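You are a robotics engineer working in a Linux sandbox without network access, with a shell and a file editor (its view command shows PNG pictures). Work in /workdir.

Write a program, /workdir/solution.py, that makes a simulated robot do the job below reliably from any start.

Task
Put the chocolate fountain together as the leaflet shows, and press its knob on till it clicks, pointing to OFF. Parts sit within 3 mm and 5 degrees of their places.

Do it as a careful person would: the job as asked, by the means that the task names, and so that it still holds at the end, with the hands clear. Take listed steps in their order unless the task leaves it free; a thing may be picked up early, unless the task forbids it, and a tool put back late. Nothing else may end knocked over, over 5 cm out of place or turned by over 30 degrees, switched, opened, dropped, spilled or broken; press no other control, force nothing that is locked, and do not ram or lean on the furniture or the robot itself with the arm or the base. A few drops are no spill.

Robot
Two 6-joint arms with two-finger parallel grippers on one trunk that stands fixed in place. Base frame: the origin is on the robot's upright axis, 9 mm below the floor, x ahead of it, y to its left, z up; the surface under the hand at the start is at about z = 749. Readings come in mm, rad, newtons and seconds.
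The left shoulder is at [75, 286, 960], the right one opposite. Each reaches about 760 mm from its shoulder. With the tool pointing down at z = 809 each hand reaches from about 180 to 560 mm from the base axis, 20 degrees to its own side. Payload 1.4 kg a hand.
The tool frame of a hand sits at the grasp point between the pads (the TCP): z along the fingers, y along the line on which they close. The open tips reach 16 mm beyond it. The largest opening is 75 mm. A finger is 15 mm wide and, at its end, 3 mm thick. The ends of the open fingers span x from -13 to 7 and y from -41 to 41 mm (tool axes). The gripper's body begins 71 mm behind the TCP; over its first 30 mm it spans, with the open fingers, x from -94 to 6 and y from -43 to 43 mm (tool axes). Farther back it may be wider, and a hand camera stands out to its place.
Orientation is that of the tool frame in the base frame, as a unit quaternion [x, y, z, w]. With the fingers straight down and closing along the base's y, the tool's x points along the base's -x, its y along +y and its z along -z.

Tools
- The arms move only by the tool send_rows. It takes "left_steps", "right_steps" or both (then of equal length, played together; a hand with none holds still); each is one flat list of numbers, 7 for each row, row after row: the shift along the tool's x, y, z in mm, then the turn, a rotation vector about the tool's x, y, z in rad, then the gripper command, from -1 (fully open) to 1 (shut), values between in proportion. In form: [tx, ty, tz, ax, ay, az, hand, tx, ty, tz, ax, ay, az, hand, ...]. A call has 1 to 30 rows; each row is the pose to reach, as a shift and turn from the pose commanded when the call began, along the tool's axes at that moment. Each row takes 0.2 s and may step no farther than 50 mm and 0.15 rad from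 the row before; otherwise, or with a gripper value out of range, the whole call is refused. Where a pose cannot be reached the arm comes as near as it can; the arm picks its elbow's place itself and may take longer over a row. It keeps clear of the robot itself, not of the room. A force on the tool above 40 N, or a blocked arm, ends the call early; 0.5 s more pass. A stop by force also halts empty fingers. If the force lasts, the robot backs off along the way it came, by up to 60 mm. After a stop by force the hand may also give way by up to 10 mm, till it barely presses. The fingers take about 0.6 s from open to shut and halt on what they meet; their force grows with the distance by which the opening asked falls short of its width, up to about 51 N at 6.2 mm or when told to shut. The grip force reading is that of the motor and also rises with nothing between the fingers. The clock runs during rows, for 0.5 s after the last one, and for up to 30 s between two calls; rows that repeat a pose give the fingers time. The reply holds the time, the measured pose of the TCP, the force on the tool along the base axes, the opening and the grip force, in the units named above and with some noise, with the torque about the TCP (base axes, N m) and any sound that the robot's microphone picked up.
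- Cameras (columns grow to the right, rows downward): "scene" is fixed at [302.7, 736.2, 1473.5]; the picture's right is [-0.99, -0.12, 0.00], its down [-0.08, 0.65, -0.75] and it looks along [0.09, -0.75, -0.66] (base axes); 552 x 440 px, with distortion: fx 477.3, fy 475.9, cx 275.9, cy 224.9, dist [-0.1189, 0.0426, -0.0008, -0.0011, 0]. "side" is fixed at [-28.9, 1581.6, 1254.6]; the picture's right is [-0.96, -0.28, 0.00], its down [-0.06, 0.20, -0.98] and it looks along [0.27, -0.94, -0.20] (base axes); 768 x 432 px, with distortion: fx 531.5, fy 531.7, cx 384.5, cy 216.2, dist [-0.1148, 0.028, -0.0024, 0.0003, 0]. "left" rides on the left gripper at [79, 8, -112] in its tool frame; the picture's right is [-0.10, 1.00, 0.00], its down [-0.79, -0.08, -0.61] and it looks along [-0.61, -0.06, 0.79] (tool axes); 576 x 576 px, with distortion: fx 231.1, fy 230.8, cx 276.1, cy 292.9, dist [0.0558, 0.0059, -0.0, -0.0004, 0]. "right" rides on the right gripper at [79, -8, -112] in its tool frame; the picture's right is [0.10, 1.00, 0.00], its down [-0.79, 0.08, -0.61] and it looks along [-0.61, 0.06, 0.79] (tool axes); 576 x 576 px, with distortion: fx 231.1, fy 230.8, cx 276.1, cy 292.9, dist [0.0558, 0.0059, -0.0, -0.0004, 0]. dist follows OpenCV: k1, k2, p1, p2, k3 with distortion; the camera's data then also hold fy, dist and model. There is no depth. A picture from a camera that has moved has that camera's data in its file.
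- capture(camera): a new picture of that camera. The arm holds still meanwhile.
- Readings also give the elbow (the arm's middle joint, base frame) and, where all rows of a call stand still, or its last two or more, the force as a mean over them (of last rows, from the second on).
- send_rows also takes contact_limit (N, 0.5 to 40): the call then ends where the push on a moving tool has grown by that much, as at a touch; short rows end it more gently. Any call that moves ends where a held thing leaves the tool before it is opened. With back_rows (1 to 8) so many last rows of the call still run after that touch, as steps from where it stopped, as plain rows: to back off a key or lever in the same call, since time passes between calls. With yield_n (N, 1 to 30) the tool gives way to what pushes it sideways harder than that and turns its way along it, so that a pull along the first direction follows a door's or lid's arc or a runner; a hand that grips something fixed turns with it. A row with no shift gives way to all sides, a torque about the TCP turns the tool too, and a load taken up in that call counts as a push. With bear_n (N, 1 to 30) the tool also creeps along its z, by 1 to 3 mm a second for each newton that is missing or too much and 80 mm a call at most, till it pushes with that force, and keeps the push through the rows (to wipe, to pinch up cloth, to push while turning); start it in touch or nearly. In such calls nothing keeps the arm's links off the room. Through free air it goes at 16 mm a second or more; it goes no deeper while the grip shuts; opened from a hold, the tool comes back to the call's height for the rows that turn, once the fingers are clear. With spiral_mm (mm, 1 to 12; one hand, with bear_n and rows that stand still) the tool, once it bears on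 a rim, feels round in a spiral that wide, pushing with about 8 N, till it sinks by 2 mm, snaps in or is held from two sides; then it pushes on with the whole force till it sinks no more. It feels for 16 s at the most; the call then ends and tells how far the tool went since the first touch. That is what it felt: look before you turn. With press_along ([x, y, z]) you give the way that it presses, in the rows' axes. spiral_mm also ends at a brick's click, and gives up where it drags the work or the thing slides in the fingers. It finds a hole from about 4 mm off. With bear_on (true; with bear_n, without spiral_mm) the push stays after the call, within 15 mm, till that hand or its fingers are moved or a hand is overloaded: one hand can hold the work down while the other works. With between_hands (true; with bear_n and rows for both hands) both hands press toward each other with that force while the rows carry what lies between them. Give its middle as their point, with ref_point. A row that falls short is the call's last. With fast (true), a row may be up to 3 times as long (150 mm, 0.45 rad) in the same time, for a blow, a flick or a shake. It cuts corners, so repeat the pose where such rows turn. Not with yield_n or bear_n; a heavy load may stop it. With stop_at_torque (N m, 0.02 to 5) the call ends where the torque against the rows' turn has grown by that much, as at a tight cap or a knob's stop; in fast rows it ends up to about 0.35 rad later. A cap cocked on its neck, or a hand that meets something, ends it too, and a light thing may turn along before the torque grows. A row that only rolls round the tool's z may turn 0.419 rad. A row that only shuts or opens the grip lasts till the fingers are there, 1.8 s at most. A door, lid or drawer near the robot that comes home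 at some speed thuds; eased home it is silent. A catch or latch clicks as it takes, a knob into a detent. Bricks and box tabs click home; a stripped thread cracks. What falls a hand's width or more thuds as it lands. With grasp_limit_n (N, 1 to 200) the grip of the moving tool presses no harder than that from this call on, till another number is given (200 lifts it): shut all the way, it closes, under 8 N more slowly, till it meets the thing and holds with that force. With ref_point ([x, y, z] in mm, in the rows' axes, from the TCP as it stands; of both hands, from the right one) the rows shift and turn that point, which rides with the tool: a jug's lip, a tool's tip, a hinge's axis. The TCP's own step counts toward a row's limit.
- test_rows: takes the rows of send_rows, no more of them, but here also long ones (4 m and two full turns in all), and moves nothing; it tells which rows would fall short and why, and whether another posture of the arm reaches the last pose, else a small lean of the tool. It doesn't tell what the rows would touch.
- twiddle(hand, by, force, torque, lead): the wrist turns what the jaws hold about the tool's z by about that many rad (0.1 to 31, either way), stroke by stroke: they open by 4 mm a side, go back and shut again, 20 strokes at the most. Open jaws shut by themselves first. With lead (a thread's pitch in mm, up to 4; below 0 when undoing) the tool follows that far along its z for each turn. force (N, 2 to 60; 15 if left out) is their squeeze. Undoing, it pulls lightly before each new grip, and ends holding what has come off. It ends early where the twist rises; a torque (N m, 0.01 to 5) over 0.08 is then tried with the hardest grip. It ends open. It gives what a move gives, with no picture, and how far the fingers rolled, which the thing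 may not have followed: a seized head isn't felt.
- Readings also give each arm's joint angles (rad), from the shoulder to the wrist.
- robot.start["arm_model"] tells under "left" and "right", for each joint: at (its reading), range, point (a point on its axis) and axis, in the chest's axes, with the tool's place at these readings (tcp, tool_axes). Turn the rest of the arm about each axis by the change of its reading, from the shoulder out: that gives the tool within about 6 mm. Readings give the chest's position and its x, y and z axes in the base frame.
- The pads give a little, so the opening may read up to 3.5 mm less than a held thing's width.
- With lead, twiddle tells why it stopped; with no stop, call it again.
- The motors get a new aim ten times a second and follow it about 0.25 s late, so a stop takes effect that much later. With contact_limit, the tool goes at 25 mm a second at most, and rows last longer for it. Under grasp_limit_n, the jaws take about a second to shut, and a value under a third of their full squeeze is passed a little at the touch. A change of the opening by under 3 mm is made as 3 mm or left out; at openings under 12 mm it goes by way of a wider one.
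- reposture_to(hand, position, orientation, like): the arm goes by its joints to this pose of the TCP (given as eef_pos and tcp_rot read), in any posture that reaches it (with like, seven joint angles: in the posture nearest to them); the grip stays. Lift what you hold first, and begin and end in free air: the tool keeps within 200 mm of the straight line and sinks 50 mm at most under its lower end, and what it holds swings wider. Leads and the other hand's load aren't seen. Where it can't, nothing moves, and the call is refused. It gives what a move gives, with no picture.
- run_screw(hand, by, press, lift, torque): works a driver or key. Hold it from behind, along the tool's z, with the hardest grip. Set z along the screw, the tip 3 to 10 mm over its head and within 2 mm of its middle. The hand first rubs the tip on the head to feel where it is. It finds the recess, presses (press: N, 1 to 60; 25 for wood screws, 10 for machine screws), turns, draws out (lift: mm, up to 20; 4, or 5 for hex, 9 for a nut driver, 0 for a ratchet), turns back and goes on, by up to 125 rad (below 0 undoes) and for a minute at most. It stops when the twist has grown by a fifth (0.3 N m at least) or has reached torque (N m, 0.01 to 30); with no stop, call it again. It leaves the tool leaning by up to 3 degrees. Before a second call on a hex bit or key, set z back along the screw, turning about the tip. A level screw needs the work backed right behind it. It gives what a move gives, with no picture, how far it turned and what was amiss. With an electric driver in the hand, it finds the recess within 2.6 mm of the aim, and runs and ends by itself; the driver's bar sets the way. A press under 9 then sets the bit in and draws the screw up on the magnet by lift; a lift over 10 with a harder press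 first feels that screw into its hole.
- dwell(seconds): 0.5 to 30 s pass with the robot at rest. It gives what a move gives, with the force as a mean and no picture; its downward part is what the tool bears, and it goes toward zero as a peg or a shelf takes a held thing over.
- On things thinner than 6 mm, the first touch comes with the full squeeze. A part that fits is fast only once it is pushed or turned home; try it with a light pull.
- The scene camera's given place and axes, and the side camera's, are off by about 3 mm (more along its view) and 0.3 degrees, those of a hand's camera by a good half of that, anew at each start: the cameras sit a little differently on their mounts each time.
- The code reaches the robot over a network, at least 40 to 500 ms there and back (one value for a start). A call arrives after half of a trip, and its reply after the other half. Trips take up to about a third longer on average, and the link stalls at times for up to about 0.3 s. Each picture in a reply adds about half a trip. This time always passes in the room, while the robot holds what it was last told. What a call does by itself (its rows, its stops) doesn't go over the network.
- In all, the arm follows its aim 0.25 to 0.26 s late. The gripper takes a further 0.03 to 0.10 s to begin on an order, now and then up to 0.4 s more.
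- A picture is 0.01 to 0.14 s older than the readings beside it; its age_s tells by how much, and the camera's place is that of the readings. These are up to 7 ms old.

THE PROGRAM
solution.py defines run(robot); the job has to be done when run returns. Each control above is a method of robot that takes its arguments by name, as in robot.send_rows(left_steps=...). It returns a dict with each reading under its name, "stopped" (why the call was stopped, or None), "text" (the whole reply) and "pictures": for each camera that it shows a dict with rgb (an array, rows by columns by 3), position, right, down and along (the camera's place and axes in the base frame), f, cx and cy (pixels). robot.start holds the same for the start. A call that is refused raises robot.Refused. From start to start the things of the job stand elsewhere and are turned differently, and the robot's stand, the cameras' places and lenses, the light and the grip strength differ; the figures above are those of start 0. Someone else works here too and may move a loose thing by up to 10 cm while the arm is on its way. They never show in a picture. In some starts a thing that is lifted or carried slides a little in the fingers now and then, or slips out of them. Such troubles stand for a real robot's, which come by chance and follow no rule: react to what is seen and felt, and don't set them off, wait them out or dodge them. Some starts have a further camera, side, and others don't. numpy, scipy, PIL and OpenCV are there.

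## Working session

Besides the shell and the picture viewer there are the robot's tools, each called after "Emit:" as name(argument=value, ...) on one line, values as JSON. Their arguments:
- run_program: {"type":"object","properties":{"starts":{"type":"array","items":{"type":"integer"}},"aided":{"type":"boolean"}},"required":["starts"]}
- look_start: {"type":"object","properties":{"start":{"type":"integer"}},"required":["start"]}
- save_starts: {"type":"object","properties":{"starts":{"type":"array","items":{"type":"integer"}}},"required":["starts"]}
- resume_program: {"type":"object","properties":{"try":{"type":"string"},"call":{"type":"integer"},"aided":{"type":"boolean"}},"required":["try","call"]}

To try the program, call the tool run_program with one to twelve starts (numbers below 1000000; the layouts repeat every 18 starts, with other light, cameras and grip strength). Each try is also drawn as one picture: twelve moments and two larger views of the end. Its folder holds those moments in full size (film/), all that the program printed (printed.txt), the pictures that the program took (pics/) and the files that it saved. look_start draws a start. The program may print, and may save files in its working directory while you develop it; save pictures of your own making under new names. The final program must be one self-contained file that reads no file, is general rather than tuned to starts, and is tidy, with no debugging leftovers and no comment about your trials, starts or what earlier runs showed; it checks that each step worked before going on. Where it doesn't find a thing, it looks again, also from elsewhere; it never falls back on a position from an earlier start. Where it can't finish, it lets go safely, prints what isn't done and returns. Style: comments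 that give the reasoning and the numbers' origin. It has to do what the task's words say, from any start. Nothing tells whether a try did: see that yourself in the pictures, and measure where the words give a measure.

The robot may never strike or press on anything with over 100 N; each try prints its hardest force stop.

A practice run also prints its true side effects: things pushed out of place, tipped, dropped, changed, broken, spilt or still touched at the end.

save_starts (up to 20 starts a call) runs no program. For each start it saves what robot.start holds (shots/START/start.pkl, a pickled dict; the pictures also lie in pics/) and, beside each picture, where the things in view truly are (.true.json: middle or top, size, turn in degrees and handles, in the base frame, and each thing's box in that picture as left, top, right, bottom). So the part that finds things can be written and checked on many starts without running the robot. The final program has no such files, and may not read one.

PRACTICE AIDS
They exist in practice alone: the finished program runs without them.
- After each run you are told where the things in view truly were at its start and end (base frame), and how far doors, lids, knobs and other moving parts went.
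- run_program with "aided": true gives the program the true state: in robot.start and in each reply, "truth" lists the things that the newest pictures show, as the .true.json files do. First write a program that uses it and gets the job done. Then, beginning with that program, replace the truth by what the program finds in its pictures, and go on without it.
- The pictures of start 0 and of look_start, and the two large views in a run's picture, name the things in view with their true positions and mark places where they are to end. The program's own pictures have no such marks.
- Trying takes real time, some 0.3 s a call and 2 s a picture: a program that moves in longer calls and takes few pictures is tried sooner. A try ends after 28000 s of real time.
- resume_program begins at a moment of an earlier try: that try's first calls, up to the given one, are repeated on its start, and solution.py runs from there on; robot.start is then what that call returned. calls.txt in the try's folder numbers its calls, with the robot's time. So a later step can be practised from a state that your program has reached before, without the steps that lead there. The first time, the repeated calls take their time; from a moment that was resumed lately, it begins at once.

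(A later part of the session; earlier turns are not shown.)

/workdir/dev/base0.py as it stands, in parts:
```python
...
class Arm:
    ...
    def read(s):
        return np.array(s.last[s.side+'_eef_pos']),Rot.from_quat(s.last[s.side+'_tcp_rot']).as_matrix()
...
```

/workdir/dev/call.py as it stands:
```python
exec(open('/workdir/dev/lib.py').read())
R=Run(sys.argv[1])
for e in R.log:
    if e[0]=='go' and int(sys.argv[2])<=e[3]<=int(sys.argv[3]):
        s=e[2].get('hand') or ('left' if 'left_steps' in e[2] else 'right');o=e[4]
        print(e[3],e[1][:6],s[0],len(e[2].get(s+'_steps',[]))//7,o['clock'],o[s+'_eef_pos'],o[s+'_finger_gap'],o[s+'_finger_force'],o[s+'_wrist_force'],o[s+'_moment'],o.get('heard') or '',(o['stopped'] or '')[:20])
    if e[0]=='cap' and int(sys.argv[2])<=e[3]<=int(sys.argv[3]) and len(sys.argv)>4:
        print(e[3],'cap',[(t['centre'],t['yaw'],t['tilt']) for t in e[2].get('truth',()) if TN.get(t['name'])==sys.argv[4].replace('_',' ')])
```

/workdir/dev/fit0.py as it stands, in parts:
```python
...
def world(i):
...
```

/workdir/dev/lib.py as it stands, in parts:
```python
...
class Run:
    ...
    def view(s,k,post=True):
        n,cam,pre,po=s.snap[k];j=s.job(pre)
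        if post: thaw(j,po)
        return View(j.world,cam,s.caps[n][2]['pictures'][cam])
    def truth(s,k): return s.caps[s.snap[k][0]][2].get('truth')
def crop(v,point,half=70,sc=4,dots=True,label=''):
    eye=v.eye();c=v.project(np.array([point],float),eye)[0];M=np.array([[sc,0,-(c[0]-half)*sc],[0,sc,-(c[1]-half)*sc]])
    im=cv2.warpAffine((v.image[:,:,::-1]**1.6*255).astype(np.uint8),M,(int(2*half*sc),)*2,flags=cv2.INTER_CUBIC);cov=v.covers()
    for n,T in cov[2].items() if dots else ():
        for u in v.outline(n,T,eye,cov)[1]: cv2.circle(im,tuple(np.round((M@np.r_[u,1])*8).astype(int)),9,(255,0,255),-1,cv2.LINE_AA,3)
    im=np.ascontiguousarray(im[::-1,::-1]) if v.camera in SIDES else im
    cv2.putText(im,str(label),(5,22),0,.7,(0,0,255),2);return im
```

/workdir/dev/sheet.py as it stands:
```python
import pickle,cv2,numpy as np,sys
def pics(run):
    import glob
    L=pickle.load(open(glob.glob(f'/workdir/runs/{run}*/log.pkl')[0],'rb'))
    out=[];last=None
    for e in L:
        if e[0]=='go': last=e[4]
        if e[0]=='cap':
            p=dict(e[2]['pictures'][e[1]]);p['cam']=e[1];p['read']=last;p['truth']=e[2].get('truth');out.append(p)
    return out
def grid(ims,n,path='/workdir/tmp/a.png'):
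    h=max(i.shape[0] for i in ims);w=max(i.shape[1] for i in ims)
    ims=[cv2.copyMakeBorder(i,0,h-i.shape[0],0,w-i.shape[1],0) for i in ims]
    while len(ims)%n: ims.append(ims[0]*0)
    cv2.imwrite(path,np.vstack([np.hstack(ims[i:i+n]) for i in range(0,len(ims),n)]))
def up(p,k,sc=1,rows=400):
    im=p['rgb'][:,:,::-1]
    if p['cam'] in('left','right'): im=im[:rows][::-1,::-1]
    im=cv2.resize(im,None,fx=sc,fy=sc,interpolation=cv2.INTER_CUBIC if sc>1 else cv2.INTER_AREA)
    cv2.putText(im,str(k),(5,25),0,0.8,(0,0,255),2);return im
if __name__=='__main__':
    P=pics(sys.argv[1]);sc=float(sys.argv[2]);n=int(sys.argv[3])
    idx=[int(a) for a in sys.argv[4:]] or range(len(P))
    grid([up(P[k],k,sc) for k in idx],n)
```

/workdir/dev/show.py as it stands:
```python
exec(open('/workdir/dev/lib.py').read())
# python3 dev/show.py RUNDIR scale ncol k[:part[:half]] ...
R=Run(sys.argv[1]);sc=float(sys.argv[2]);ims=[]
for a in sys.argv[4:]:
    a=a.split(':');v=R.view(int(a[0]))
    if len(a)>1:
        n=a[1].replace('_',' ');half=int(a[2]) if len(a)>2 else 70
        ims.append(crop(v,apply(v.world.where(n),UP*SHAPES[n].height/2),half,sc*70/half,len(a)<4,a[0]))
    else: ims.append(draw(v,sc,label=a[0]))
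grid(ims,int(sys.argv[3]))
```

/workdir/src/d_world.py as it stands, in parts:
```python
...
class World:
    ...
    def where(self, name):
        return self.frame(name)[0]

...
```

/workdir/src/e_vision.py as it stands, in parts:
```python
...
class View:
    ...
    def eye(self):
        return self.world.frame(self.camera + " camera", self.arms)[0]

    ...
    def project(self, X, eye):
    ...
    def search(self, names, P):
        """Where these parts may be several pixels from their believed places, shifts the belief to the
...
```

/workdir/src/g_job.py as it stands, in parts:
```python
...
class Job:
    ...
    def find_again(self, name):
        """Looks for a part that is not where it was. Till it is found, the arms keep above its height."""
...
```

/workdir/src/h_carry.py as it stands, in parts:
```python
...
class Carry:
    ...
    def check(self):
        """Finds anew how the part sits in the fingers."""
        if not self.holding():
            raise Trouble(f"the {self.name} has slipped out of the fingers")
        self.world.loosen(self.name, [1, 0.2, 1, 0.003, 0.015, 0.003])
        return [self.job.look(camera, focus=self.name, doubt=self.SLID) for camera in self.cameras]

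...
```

```bash
cd /workdir && for s in 23 27 31; do echo == $s; grep -E '^(N |turned|base )' runs/022_start$s/printed.txt | cut -c1-110; done
```

```text
== 23
N 3.0 rise 0.2 read 0.8 [ 1.9  0.1 -1.9] 33.1 [-0.1  0. ]
N 4.5 rise 0.1 read 1.0 [-2.8 -1.8 -3.4] 33.1 [-0.1 -0. ]
N 6.0 rise 0.1 read 1.3 [-1.4  0.1 -4.7] 33.1 [-0.2  0.3]
N 7.5 rise -0.0 read 1.5 [ 3.5  0.7 -6.7] 33.1 [-0.2  0.4]
N 9.0 rise -0.1 read 1.7 [-1.1 -0.7 -8.7] 33.1 [ 0.  -0.2]
N 10.5 rise -0.2 read 2.0 [-1.   0.1 -9.9] 33.1 [-0.2  0.2]
N 12.0 rise 0.2 read 2.6 [ 3.9  1.7 -9.9] 33.1 [-0.3  0.3]
N 13.5 rise 0.1 read 2.9 [ -0.9   0.  -13.1] 33.1 [-0.5  1. ]
N 15.0 rise -0.2 read 2.9 [  0.8   0.1 -12.8] 33.1 [-0.1 -0.3]
N 16.5 rise -0.2 read 3.2 [  0.8   0.2 -14.8] 33.1 [-0. -0.]
N 18.0 rise -0.1 read 3.6 [  3.2   0.4 -15.2] 33.1 [-0.4  0.3]
turned -20.66630123176559 [ -0.1   0.5 -19.9] [-0.05, 0.07, 0.3] [8.  6.6 1.5]
base 1.568131698939149 -> -19.00024222194646 [{'name': 'fountain base', 'centre': [523.0, -118.0, 805.0], 'siz
== 27
N 3.0 rise -0.3 read 0.7 [ 0.  -0.1 -1.3] 33.4 [-0.2  0. ]
N 4.5 rise -0.5 read 1.1 [ 1.2  0.6 -2.8] 33.4 [-0.2  0.4]
N 6.0 rise -0.7 read 1.4 [-1.5  0.6 -6. ] 33.4 [0.  1.5]
N 7.5 rise -0.9 read 1.7 [-0.1  1.2 -6.3] 33.4 [-0.8  0.4]
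N 9.0 rise -1.0 read 2.1 [ 2.3 -1.5 -8.9] 33.4 [-0.6  1. ]
N 10.5 rise -1.2 read 2.4 [ 0.4 -1.2 -8.6] 33.4 [-1.2  0.9]
N 12.0 rise -1.4 read 2.8 [ -0.1   0.1 -10.6] 33.4 [-1.4  0.9]
N 13.5 rise -1.5 read 3.2 [ -2.4   1.5 -11.9] 33.4 [-0.8  2.1]
N 15.0 rise -1.7 read 3.5 [ -3.4   2.2 -13.6] 33.4 [-1.6  1.4]
N 16.5 rise -1.8 read 3.9 [ -1.9   0.3 -15.1] 33.4 [-1.4  2. ]
N 18.0 rise -2.1 read 4.1 [ -1.4   1.9 -15. ] 33.4 [-1.7  1.4]
turned 21.23025476271205 [  4.5  -1.2 -18.4] [0.24, 0.16, -0.26] [ 9.6 -2.2 -1.3]
base 13.054948779123233 -> -33.46389894020938 [{'name': 'fountain base', 'centre': [546.0, 97.0, 799.0], 'size
== 31
N 3.0 rise -0.1 read 0.4 [-3.   0.1 -1.9] 33.4 [ 0.2 -0.8]
N 4.5 rise 0.1 read 0.9 [-0.1 -0.3 -2.9] 33.4 [ 0.4 -0.6]
N 6.0 rise -0.1 read 1.0 [ 1.2 -0.3 -3.2] 33.4 [ 0.5 -0.9]
N 7.5 rise -0.1 read 1.3 [-1.6 -0.6 -4.2] 33.4 [ 0.4 -0.3]
N 9.0 rise 0.0 read 1.7 [ 0.   0.2 -6.4] 33.4 [ 0.2 -0.6]
N 10.5 rise -0.1 read 1.9 [-2.2  0.2 -9.6] 33.4 [ 0.1 -0.1]
N 12.0 rise -0.2 read 2.1 [ -2.2  -0.7 -10.4] 33.4 [ 0.2 -0.6]
N 13.5 rise -0.3 read 2.2 [  1.3   0.1 -12.1] 33.4 [ 0.3 -0.1]
N 15.0 rise -0.4 read 2.4 [  0.7  -0.8 -11.8] 33.4 [0.1 0.2]
N 16.5 rise -0.3 read 2.7 [  2.5   0.7 -13.8] 33.4 [0.2 0.1]
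N 18.0 rise -0.4 read 2.9 [  3.9   1.  -14.7] 33.4 [ 0.4 -0.9]
turned -20.64108227541173 [  4.2   1.1 -18.9] [-0.04, 0.07, 0.31] [7.6 3.8 0.8]
base -11.150888332764225 -> 54.04666103738292 [{'name': 'fountain base', 'centre': [532.0, -220.0, 804.0], 'si
```

```bash
cd /workdir && dev/lg 022_start27 50 60; dev/lg 022_start31 48 60; python3 dev/show.py 022_start27 1.2 2 12 13
```

```text
 51 gap 70 -> 70.3
 52 150s FIND_AGAIN base cpu 75
 54 152s look#12 left peg:90/21 auger:56/40 lotu:72/78 lati:83/46 metu:78/84 shtu:82/71 crown:77/64
 find base:0.61@504,77
 56 155s look#13 left peg:95/20 auger:52/44 lotu:73/75 lati:86/54 metu:79/74 shtu:83/64 crown:84/70
 find base:0.59@504,76
base 13.054948779123233 -> -33.46389894020938 [{'name': 'fountain base', 'centre': [546.0, 97.0, 799.0], 'size': [160.0, 240.0, 129.0], 'yaw': 124.0, 'tilt': 0, 'foot_top
END 56 155.0 cpu 78.167333308
 49 gap 70 -> 70.2
 50 141s FIND_AGAIN base cpu 75
 52 143s look#12 right peg:96/23 basin:97/107 auger:59/48 lotu:76/56 metu:92/39 smti:89/22 crown:80/86 knob:83/34
 find base:0.68@494,-209
 54 146s look#13 right peg:95/22 basin:97/117 auger:64/48 lotu:75/65 metu:86/33 smti:80/31 crown:81/78 knob:70/39
 find base:0.68@494,-209
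base -11.150888332764225 -> 54.04666103738292 [{'name': 'fountain base', 'centre': [532.0, -220.0, 804.0], 'size': [160.0, 240.0, 129.0], 'yaw': 64.0, 'tilt': 0, 'foot_to
END 54 145.7 cpu 78.188425948
```

View /workdir/tmp/a.png

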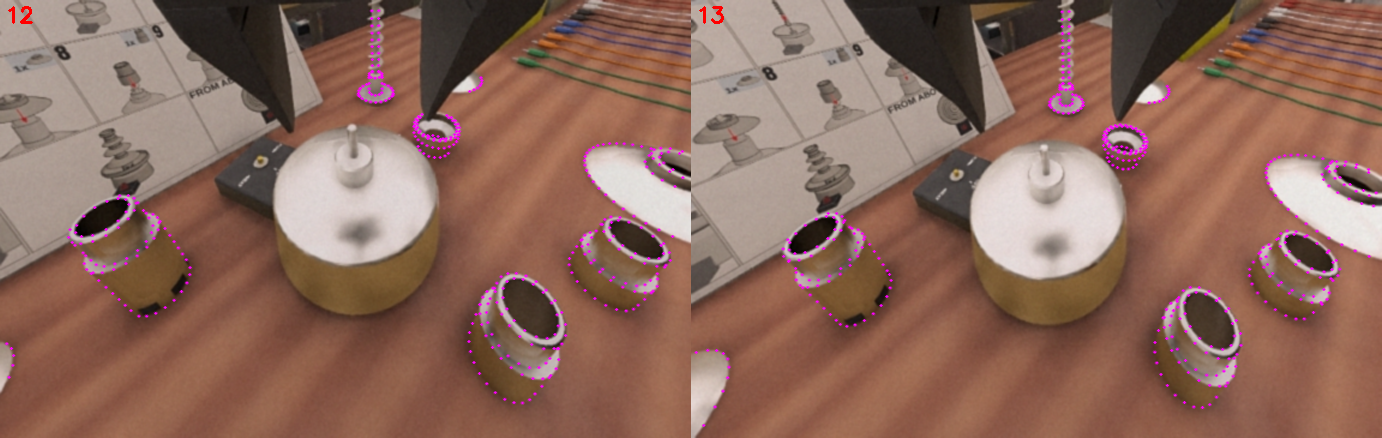

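```bash
cd /workdir
n=$(grep 'ASSEMBLE large' runs/021_start22/printed.txt | awk '{print $1}'); dev/lg 021_start22 $n $((n+28)) 170; grep -E "find|Trouble" runs/021_start32/printed.txt | cut -c1-200 | head -20
```

```text
 126 382s ASSEMBLE large tier cpu 81
 127 388s TAKE large tier right p10 y53 w46 c3 cpu 85
 128 gap 75 -> 75.0
 130 397s look#43 right base:63/32 lati:62/137 metu:76/42 meti:93/88 shtu:81/44
 132 401s look#44 right lati:24/144 metu:66/28 meti:97/32
 !! Trouble the large tier is not where it was
 132 401s GIVE_UP large tier right p10 y53 w46 c3 cpu 86
 134 gap 75 -> 75.0
 135 406s FIND_AGAIN large tier cpu 86
 137 411s look#45 right peg:92/26 metu:86/75 meti:93/77 shtu:79/43
 find lati:0.79@217,-417
 139 413s look#46 right peg:99/27 metu:89/47 meti:93/97
 find lati:0.78@216,-416
 140 418s TAKE large tier right p10 y53 w46 c3 cpu 91
 141 gap 75 -> 75.0
 143 428s look#47 right base:65/32 lati:63/137 metu:64/41 meti:93/87 shtu:84/44
 145 431s look#48 right lati:28/145 metu:69/29 meti:93/31
 !! Trouble the large tier is not where it was
 145 431s GIVE_UP large tier right p10 y53 w46 c3 cpu 92
 147 gap 75 -> 75.0
 148 437s FIND_AGAIN large tier cpu 92
 150 441s look#49 right peg:96/27 metu:84/75 meti:93/77 shtu:80/39
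 find lati:0.80@216,-417
 152 443s look#50 right peg:93/27 metu:88/44 meti:95/97
 find lati:0.79@217,-416
 153 448s TAKE large tier right p10 y53 w46 c3 cpu 97
 154 gap 75 -> 75.0
      find basin:0.80@281,211 base:0.67@398,-16
      find basin:0.86@289,210 base:0.72@404,-17 smti:0.71@468,286 meti:0.67@487,-265 lati:0.57@343,-332
      find lotu:0.63@464,167 crown:0.61@571,-17 shtu:0.59@525,75 metu:0.58@343,-183 peg:0.58@585,-207 knob:0.31@463,-142
      find basin:0.85@289,210 base:0.72@403,-17 meti:0.72@486,-264 smti:0.71@468,285 lati:0.64@343,-331
      find lotu:0.64@463,167 crown:0.61@571,-18 shtu:0.60@524,75 metu:0.60@343,-183 peg:0.58@585,-208 knob:0.58@464,-142
      find basin:0.85@289,209 meti:0.73@486,-264 base:0.72@402,-17 smti:0.71@469,285 lati:0.65@342,-331
      find lotu:0.64@463,167 crown:0.61@570,-18 shtu:0.60@524,74 metu:0.60@342,-184 peg:0.58@585,-208 knob:0.31@462,-142
      find knob:0.31@462,-142
      find knob:0.33@462,-143
      find knob:0.34@463,-141
      find knob:0.33@462,-143
      find knob:0.32@463,-142
      find knob:0.32@462,-143
   !! Trouble the left hand has no free view
      find knob:0.33@463,-142
   !! Trouble the knob is nowhere to be seen
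    raise Trouble(f"the {name} is nowhere to be seen")
<run_path>.Trouble: the knob is nowhere to be seen
```

```bash
cd /workdir && python3 dev/show.py 021_start22 1.2 2 43 44 && cp tmp/a.png tmp/b.png; grep -E "look#1[0-9]" runs/021_start32/printed.txt | cut -c1-100; cat dev/show.py; cat dev/stub.py
```

```text
  27    89s look#10 right base:83/154 peg:100/21 basin:96/108 auger:57/28 lotu:69/50 lati:92/23 metu
  29    95s look#11 right base:76/94 peg:100/23 auger:55/40 lotu:73/51 meti:95/86 shtu:79/51 crown:8
  31   104s look#12 right base:91/122 basin:87/144 auger:62/24 lotu:58/25 metu:85/57 meti:97/42 smti
  34   116s look#13 left base:70/109 basin:100/41 auger:72/39 lotu:84/58 meti:90/48 shtu:83/53 smti:
  37   127s look#14 right base:76/135 auger:54/41 lotu:77/44 lati:91/104 metu:85/57 meti:94/80 shtu:
  41   141s look#15 right base:68/83 basin:96/187 lotu:77/56 shtu:66/50 smti:94/53  |
  43   150s look#16 right base:93/65 peg:100/23 auger:51/45 lotu:81/60 meti:96/28 shtu:82/59 smti:93
exec(open('/workdir/dev/lib.py').read())
# python3 dev/show.py RUNDIR scale ncol k[:part[:half]] ...
R=Run(sys.argv[1]);sc=float(sys.argv[2]);ims=[]
for a in sys.argv[4:]:
    a=a.split(':');v=R.view(int(a[0]))
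    if len(a)>1:
        n=a[1].replace('_',' ');half=int(a[2]) if len(a)>2 else 70
        ims.append(crop(v,apply(v.world.where(n),UP*SHAPES[n].height/2),half,sc*70/half,len(a)<4,a[0]))
    else: ims.append(draw(v,sc,label=a[0]))
grid(ims,int(sys.argv[3]))
TN={'fountain base':'base','fountain basin':'basin','long column tube':'long tube','medium column tube':'medium tube','short column tube':'short tube','large fountain tier':'large tier','medium fountain tier':'medium tier','small fountain tier':'small tier','fountain crown':'crown','drying peg':'peg','fountain knob':'knob','fountain auger':'auger'}
def true_poses(things):
    W={}
    for t in things:
        if t['name'] in TN:
            n=TN[t['name']];c=np.array(t['centre'],float);c[2]=t['foot_top_z'][0];y=np.radians(t['yaw'])
            if n=='base': W[n]=pose(c+40*level(y+np.pi/2),turn(2,y-np.pi/2));W['shaft']=W[n]@SHAFT_ON_BASE
            else: W[n]=pose(c,turn(2,y+np.pi/2))
    if 'auger' in W and 'peg' not in W: W['peg']=shifted(W['auger'],-10*UP)
    return W
def shot_truth(i):
    import glob,json
    return true_poses([t for f in glob.glob(f'/workdir/shots/{i}/pics/*.true.json') for t in json.load(open(f))['things']])
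class StubArm:
    def __init__(s,q): s.q=q;s.gap=75
class Stub:
    def __init__(s,W,cal=None,arms=None):
        s.W=W;s.table=W['base'][2,3];s.cal=cal or {k:np.zeros(21) for k in SIDES}
        s.arms=arms or {k:StubArm(PARK) for k in SIDES}
        P=[(-80,400),(-80,-400),(160,400),(160,-400)]
        for n,T in W.items(): P+=list(apply(T,SHAPES[n].skin)[:,:2])
        P+=list(apply(W['base'],[(160,36,0),(160,-36,0)])[:,:2])
        s.F=ConvexHull(P).equations;s.F2=ConvexHull(P[4:]).equations
    def mount(s,side): return pose((80,8.5,-113.2),rotation((-.4965,-.5476,1.6021))) if side=='left' else pose((77.7,-7.9,-113.1),rotation((-.5335,-.4838,1.4158)))
    unseen=0
    def where(s,n): return pose(s.table*UP) if n=='table' else s.W[n]
    def poses(s): return s.W
    def held_by(s,p): return []
    def fence(s): return s.F
    def patch(s): return s.F2
    def G(s,side): x=s.cal[side];return pose(ROOT[side]+x[15:18],rotation(x[12:15]))@pose(-ROOT[side])
    def dq(s,side,q): x=s.cal[side];return x[:6]+np.r_[0,x[18:21],0,0]*joint_loads(side,q,Arm.EMPTY)
    def links(s,side,q):
        p,a,T=chain(side,q+s.dq(side,q));G=s.G(side);return apply(G,p),a@G[:3,:3].T,G@T
    def tool(s,side,q): return s.links(side,q)[2]
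    def joints(s,side,T):
        t=backward(side,inverse(s.G(side))@T);q=t-s.cal[side][:6]
        for _ in range(2): q=t-s.dq(side,q)
        return q
STACK={'basin':(75,70),'auger':(97,45),'long tube':(79,222),'large tier':(129,175),'medium tube':(165,138),'medium tier':(195,109),'short tube':(227,77),'small tier':(245,59),'crown':(273,31)}

CAL0={'left':np.array([-0.0051, 0.0008, 0.0195, -0.0822, -0.0377, 0.004, -0.0003, -0.0001, -0.0001, -0.3141, -0.0052, 0.2565, 0.0002, -0.0173, -0.0008, -16.0637, -2.3244, 3.5176, 0.0011, -0.0014, 0.0099]),
'right':np.array([0.0045, 0.0003, 0.0021, 0.0093, 0.0246, 0.0069, -0.0006, 0.0001, 0.0002, 0.7459, -0.1403, -1.1667, 0.0039, -0.0159, 0.0007, 1.9736, 2.1114, -3.2904, 0.0008, 0.0, 0.0068])}

class FakeRobot:
    def __init__(s,start): s.start=start
def draw(view,sc=1.5,names=None,extra=None,label=''):
    im=cv2.resize((view.image[:,:,::-1]**2*255).astype(np.uint8),None,fx=sc,fy=sc,interpolation=cv2.INTER_CUBIC);eye=view.eye();cov=view.covers()
    for n,T in list(cov[2].items())+(extra or []):
        for u in view.outline(n,T,eye,cov)[1]: cv2.circle(im,tuple(np.round(((u+.5)*sc-.5)*8).astype(int)),7,(255,0,255),-1,cv2.LINE_AA,3)
    im=np.ascontiguousarray(im[::-1,::-1]) if view.camera in SIDES else im
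    cv2.putText(im,str(label),(5,22),0,.7,(0,0,255),2);return im
```

View /workdir/tmp/b.png

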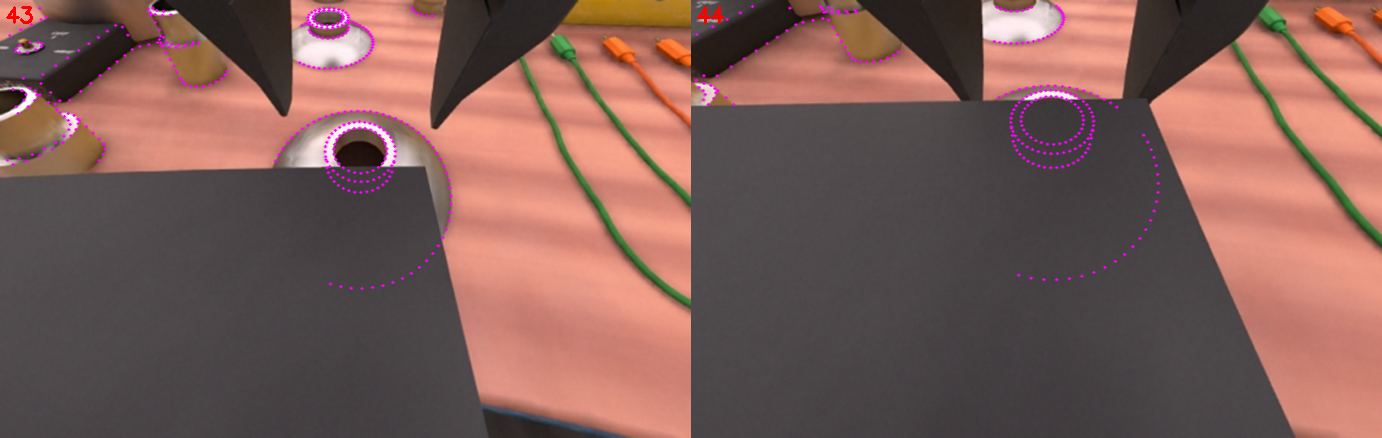

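```bash
cd /workdir && cat > tmp/pc.py <<'E'
exec(open('/workdir/dev/lib.py').read())
from scipy.optimize import least_squares
R=Run('021_start22')
obs=[(43,(426,166)),(44,(1148-691,99))]
def uv(p): return np.array([(691-1-p[0]+.5)/1.2-.5,(438-1-p[1]+.5)/1.2-.5])
V={k:R.view(k) for k,_ in obs}
f=lambda X:np.concatenate([V[k].project(X[None],V[k].eye())[0]-uv(p) for k,p in obs])
r=least_squares(f,[160.,-430,850]);print(r.x,r.fun,[V[k].eye()[:3,3] for k in V])
E
python3 tmp/pc.py
cat > tmp/k1.py <<'E'
exec(open('/workdir/dev/lib.py').read())
R=Run('021_start32');ims=[]
for k in (10,11,12,14,15,16):
    v=R.view(k);ims.append(crop(v,(463,-142,v.world.where('table')[2,3]+10),30,3.5,False,k))
grid(ims,6)
print([t for t in R.truth(10) if 'knob' in t['name']])
E
python3 tmp/k1.py
```

```text
[ 159.5 -434.9  857.9] [ 0.5  0.3 -0.4 -0.2] [array([ 109.5, -409.9,  940.1]), array([ 114.1, -409.1,  904.3])]
[{'name': 'fountain knob', 'centre': [467.0, -142.0, 760.0], 'size': [32.0, 32.0, 24.0], 'yaw': 107.0, 'tilt': 0, 'foot_top_z': [748.0, 772.0]}]
```

View /workdir/tmp/a.png

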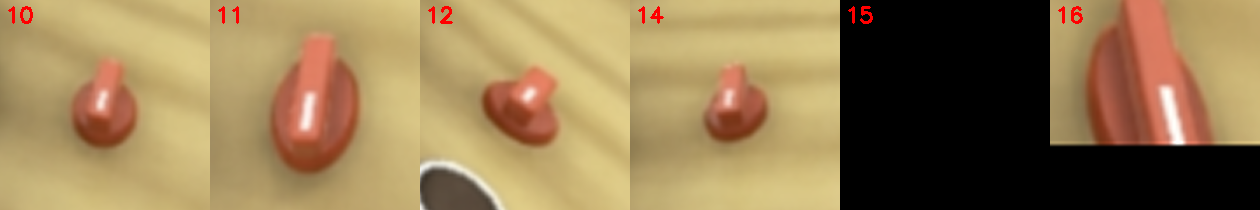

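```bash
cd /workdir
n=$(grep 'PRESS' runs/021_start26/printed.txt | head -1| awk '{print $1}'); dev/lg 021_start26 $((n-8)) $((n+16)) 150;  python3 dev/call.py 021_start26 $((n-6)) $((n+22)) knob | cut -c1-120; n=$(grep 'PRESS' runs/021_start26/printed.txt | tail -1| awk '{print $1}'); dev/lg 021_start26 $((n-6)) $((n+16)) 150
```

```text
 379 1128s look#124 right base:57/105 peg:71/31 basin:69/136 lati:66/57
 380 1134s ease left [0 -0.3 0.5] rel [0.1 -0.2 10.9] lean 0.2 yaw 0.2 trim [0 5 11 -5 1 3] F [-0.3 0.2 -0.2]
 381 1138s ease left [1.1 -3.3 8.8] rel [2 -2.9 5.8] lean 0.9 yaw 0.1 trim [0 5 11 -5 1 3] F [-2.7 6.9 0.4]
 382 1143s ease left [-0.7 0.6 -1.5] rel [-0.8 0.4 9.3] lean 0.3 yaw 0.1 trim [0 5 11 -5 1 3] F [1.2 -4.1 -1.7]
 383 1143s look#125 left base:90/29 basin:83/54 knob:71/70 | knob[-1 -0 -2]
 384 1143s look#126 right base:56/104 peg:75/31 basin:67/136 lati:64/57 | knob[-1 -0 -2]
 385 1149s ease left [-0.5 0.6 -0.7] rel [-0.6 0.5 8.6] lean 0.2 yaw -0.0 trim [0 5 11 -5 1 3] F [0.2 -2.9 -1.4]
 386 1153s ease left [-0.6 -0 0.4] rel [-0.6 -0.2 9.7] lean 0.1 yaw -0.0 trim [0 5 11 -5 1 3] F [0 1.3 -1.6]
 387 1157s ease left [1.5 -2.7 7.9] rel [2.2 -2.2 4.9] lean 0.9 yaw 0.1 trim [0 5 11 -5 1 3] F [-0.1 -0.2 0.2]
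 387 1157s PRESS knob left p-25 y-142 w32 c5 cpu 130
 !! Trouble the knob did not click
 402 1183s GIVE_UP knob left p-25 y-142 w32 c5 cpu 130
 403 1187s ease left [-0.5 0.1 -1.1] rel [-0.4 -0 21.9] lean 0.3 yaw -0.0 trim [0 5 11 -5 1 3] F [0.8 -2.2 -0.5]
381 send_r l 16 1137.9 [361.2, -117.6, 802.2] 30.4 57.2 [-2.7, 6.9, 0.4] [-0.06, -0.02, -0.02]  
382 send_r l 20 1142.8 [359.6, -114.0, 805.6] 30.4 57.2 [1.2, -4.1, -1.7] [0.03, 0.04, 0.0]  
383 cap [([371.0, -102.0, 792.0], -105.0, 1)]
384 cap [([371.0, -102.0, 792.0], -105.0, 1)]
385 send_r l 18 1148.8 [359.8, -114.0, 805.1] 30.4 57.3 [0.2, -2.9, -1.4] [0.02, 0.02, -0.01]  
386 send_r l 18 1153.3 [359.6, -114.6, 806.2] 30.4 56.8 [0.0, 1.3, -1.6] [-0.04, -0.02, 0.02]  
387 send_r l 16 1157.3 [361.4, -117.2, 801.5] 30.4 56.9 [-0.1, -0.2, 0.2] [0.03, 0.0, 0.0]  
388 send_r l 4 1159.1 [360.0, -117.3, 800.7] 30.4 56.8 [-0.1, 1.9, 2.8] [0.05, 0.1, 0.01]  
389 send_r l 4 1160.7 [359.5, -117.3, 799.8] 30.4 57.3 [-0.6, 3.3, 4.7] [0.03, -0.04, -0.01]  
390 send_r l 4 1162.3 [358.7, -117.2, 799.0] 30.4 57.2 [-2.6, 10.8, 5.4] [0.07, -0.14, -0.08]  
391 send_r l 4 1164.0 [358.9, -117.5, 798.6] 30.4 57.0 [1.2, -1.6, 8.3] [0.06, -0.07, 0.02]  
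392 send_r l 4 1165.6 [358.1, -117.4, 798.0] 30.4 57.3 [0.3, 1.2, 10.9] [0.08, 0.05, 0.01]  
393 send_r l 4 1167.3 [357.7, -117.7, 797.6] 30.4 57.0 [0.6, -3.0, 14.0] [0.17, -0.02, 0.03]  
394 send_r l 4 1168.9 [357.7, -117.6, 797.0] 30.4 56.9 [1.1, -3.1, 14.9] [0.19, -0.06, -0.02]  
395 send_r l 4 1170.5 [357.2, -117.6, 796.5] 30.4 57.0 [0.6, 0.3, 15.9] [0.16, -0.07, 0.02]  
396 send_r l 4 1172.2 [356.7, -117.5, 795.8] 30.4 56.9 [-1.2, 3.3, 17.5] [0.19, -0.15, -0.04]  
397 send_r l 4 1173.9 [356.7, -116.9, 794.9] 30.4 56.9 [1.7, -4.3, 20.6] [0.21, -0.05, 0.0]  
398 send_r l 4 1175.6 [356.4, -117.2, 794.6] 30.4 57.0 [-1.2, 3.2, 22.2] [0.2, -0.19, 0.01]  
399 send_r l 4 1177.2 [355.6, -115.9, 792.8] 30.4 56.7 [1.6, -4.1, 23.1] [0.2, -0.13, 0.01]  
400 send_r l 4 1178.9 [355.1, -115.6, 792.3] 30.4 56.7 [0.8, -4.1, 25.0] [0.24, -0.17, 0.02]  
401 send_r l 4 1180.5 [354.8, -115.9, 792.0] 30.4 57.0 [1.6, -2.4, 26.9] [0.22, -0.21, -0.02]  
402 send_r l 8 1183.0 [361.0, -117.4, 801.9] 30.4 57.0 [2.7, -8.4, -0.1] [0.03, 0.12, 0.0]  
403 send_r l 14 1186.6 [359.9, -114.4, 818.3] 30.4 57.5 [0.8, -2.2, -0.5] [0.0, 0.05, 0.0]  
404 send_r r 18 1191.2 [282.3, -302.1, 1250.1] 74.9 0.1 [0.0, -2.8, -3.1] [-0.02, 0.12, 0.09]  
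405 send_r r 7 1193.4 [239.1, -302.4, 1295.0] 74.9 0.2 [-0.9, 2.0, -0.7] [-0.03, 0.0, -0.1]  
406 send_r l 17 1198.1 [407.2, 46.0, 872.8] 30.4 57.5 [3.8, -5.9, -1.7] [0.04, -0.02, -0.04]  
407 send_r l 17 1202.3 [326.7, 104.5, 787.1] 30.4 56.9 [-0.7, -0.5, 2.1] [0.04, 0.05, -0.07]  
408 send_r l 5 1204.1 [311.9, 100.7, 781.4] 30.4 57.3 [0.9, -0.2, -1.1] [0.07, -0.04, -0.04]  
409 cap [([308.0, 102.0, 778.0], 68.0, 1)]
 449 1326s ease left [0.2 -2.3 8.6] rel [0.9 -2.2 5.5] lean 1.0 yaw 0.1 trim [0 -1 7 -2 1 1] F [-3.5 7.9 1.2]
 450 1331s ease left [-2 -0 -1] rel [-1.9 -0.6 9.6] lean 0.7 yaw 0.1 trim [0 -1 7 -2 1 1] F [-2.7 3 0 ]
 451 1331s look#138 left base:84/28 basin:47/44 knob:73/88
 452 1331s look#139 right base:48/105 peg:83/28 basin:82/137 lati:56/69 meti:87/26
 453 1338s ease left [-1 -0.6 0.2] rel [-0.8 -0.8 9.7] lean 0.5 yaw -0.1 trim [0 -1 7 -2 1 1] F [1.2 -2.2 0.2]
 454 1342s ease left [-0.1 0.3 0.6] rel [-0.1 0.2 10.1] lean 0.5 yaw 0.1 trim [0 -1 7 -2 1 1] F [-0.7 1.9 -0.4]
 455 1346s ease left [0.1 -0.5 5 ] rel [0.2 -0.4 2 ] lean 0.5 yaw 0.0 trim [0 -1 7 -2 1 1] F [-2.2 5.3 1.2]
 455 1346s PRESS knob left p-15 y-135 w32 c6 cpu 137
 [call 463 send_rows ['heard: snap'] None ]
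 465 1362s look#140 left base:100/26 basin:82/38 knob:72/88
 466 1362s look#141 right base:39/101 peg:75/28 basin:83/134 lati:58/69 meti:87/26
 468 gap 42 -> 41.8
 470 1369s look#142 left base:96/35 basin:92/56 knob:75/76
 471 1369s look#143 right base:47/109 peg:76/28 basin:81/156 lati:58/69 meti:87/26 knob:46/43
END 474 1385.3 cpu 138.870656306
```

```bash
cd /workdir && cat > dev/miss.py <<'E'
import re,sys,glob,numpy as np
from collections import defaultdict
tot=defaultdict(list)
for d in sorted(glob.glob('/workdir/runs/'+sys.argv[1])):
    cur=None
    for l in open(d+'/printed.txt'):
        m=re.search(r' (FIT|TAKE|ASSEMBLE|GIVE_UP|SET_DOWN) (.*?) (left|right|cpu)',l)
        if m:
            cur=m[2] if m[1]=='FIT' else None
            if cur: tot[cur].append(0)
        m=re.search(r'ease \w+ \[(.*?)\] rel \[(.*?)\]',l)
        if m and cur:
            if float(m[1].split()[2])>=8.5: tot[cur][-1]+=1
            if len(sys.argv)>2 and cur==sys.argv[2] and float(m[2].split()[2])<float(sys.argv[3]): print(d[-7:],l.split()[0],m[2].split(),re.search('lean.*?trim',l)[0][:-5])
for k,v in tot.items(): print(k,v)
E
python3 dev/miss.py '0[12][81]_*' knob 15 | tr -d "'" | paste - - | cut -c1-150
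```

```text
_start1 345 [0.3, 0.1, 13.3] lean 0.1 yaw -0.4	_start1 348 [-0.1, -0.1, 2.] lean 0.3 yaw -0.6
_start1 349 [-0., -0.2, 1.9] lean 0.3 yaw -0.7	_start6 350 [-0.7, -0.4, 12.5] lean 0.3 yaw 1.0
_start6 353 [0.3, -0.2, 1.9] lean 0.5 yaw 1.0	_start6 354 [0.1, -0.3, 1.8] lean 0.5 yaw 1.0
start18 395 [-0.2, 1.1, 13.3] lean 0.3 yaw -0.2	start18 397 [-0.4, -0.4, 12.5] lean 0.3 yaw -0.3
start18 398 [-0.2, -0.7, -1.5] lean 0.0 yaw -0.5	start20 366 [1.6, -3.2, 10.6] lean 0.8 yaw 0.1
start20 370 [2.4, -2., 10.6] lean 0.7 yaw -0.0	start20 377 [0.1, -1., 11.6] lean 0.3 yaw 0.1
start20 378 [0.4, -0.6, 11.3] lean 0.3 yaw -0.0	start20 379 [-0.6, 0., 12.5] lean 0.3 yaw -0.1
start20 380 [-0.1, -0.1, 1.6] lean 0.6 yaw 0.0	start26 365 [0.8, -1.6, 14.] lean 0.6 yaw 0.5
start26 368 [-0.5, -0., 11.3] lean 0.2 yaw 0.1	start26 369 [-1.3, 0.6, 10.2] lean 0.4 yaw 0.1
start26 370 [-1.1, 0.8, 11.1] lean 0.5 yaw 0.2	start26 371 [-0.7, -0.3, 10.4] lean 0.3 yaw 0.1
start26 372 [1.9, -2.6, 5.8] lean 1.0 yaw 0.3	start26 373 [-0.7, -0.6, 11.3] lean 0.4 yaw 0.4
start26 376 [1.8, -2.4, 5.9] lean 0.9 yaw 0.4	start26 377 [-0.4, 0.3, 10.4] lean 0.2 yaw 0.2
start26 380 [0.1, -0.2, 10.9] lean 0.2 yaw 0.2	start26 381 [2., -2.9, 5.8] lean 0.9 yaw 0.1
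start26 382 [-0.8, 0.4, 9.3] lean 0.3 yaw 0.1	start26 385 [-0.6, 0.5, 8.6] lean 0.2 yaw -0.0
start26 386 [-0.6, -0.2, 9.7] lean 0.1 yaw -0.0	start26 387 [2.2, -2.2, 4.9] lean 0.9 yaw 0.1
start26 444 [-2.4, -0., 13.8] lean 0.8 yaw -0.1	start26 446 [-0.8, -1.2, 14.] lean 0.8 yaw 0.2
start26 449 [0.9, -2.2, 5.5] lean 1.0 yaw 0.1	start26 450 [-1.9, -0.6, 9.6] lean 0.7 yaw 0.1
start26 453 [-0.8, -0.8, 9.7] lean 0.5 yaw -0.1	start26 454 [-0.1, 0.2, 10.1] lean 0.5 yaw 0.1
start26 455 [0.2, -0.4, 2.] lean 0.5 yaw 0.0	start30 394 [-0.2, 1.1, 12.3] lean 0.3 yaw 0.6
start30 397 [-0.7, 1.2, 13.4] lean 0.5 yaw 0.5	start30 398 [1.2, 0.8, 14.] lean 0.5 yaw 0.0
start30 399 [-0.7, -0.7, 12.1] lean 0.3 yaw 0.0	start30 400 [-0.1, -0.8, 12.6] lean 0.1 yaw -0.0
start30 401 [0.5, -0.1, 4.3] lean 0.2 yaw -0.1	basin [0, 0, 0, 0, 0, 0, 0, 0, 0, 0, 6, 0, 0, 0, 1, 0, 0, 0]
auger [0, 0, 0, 0, 0, 0, 0, 0, 0, 0, 3, 0, 0, 0, 0]	long tube [0, 0, 0, 0, 0, 0, 0, 0, 0, 0, 0, 0, 0, 0, 0]
large tier [0, 0, 0, 0, 0, 0, 0, 0, 0, 0, 0, 0]	medium tube [0, 0, 0, 0, 0, 0, 0, 0, 0, 0, 0]
medium tier [0, 0, 0, 0, 0, 0, 0, 0, 0]	short tube [0, 0, 0, 0, 0, 0, 0, 0, 0]
small tier [0, 0, 0, 0, 0, 0, 0, 0]	crown [0, 0, 0, 0, 0, 0, 0]
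knob [0, 0, 0, 0, 3, 1, 0]	
```

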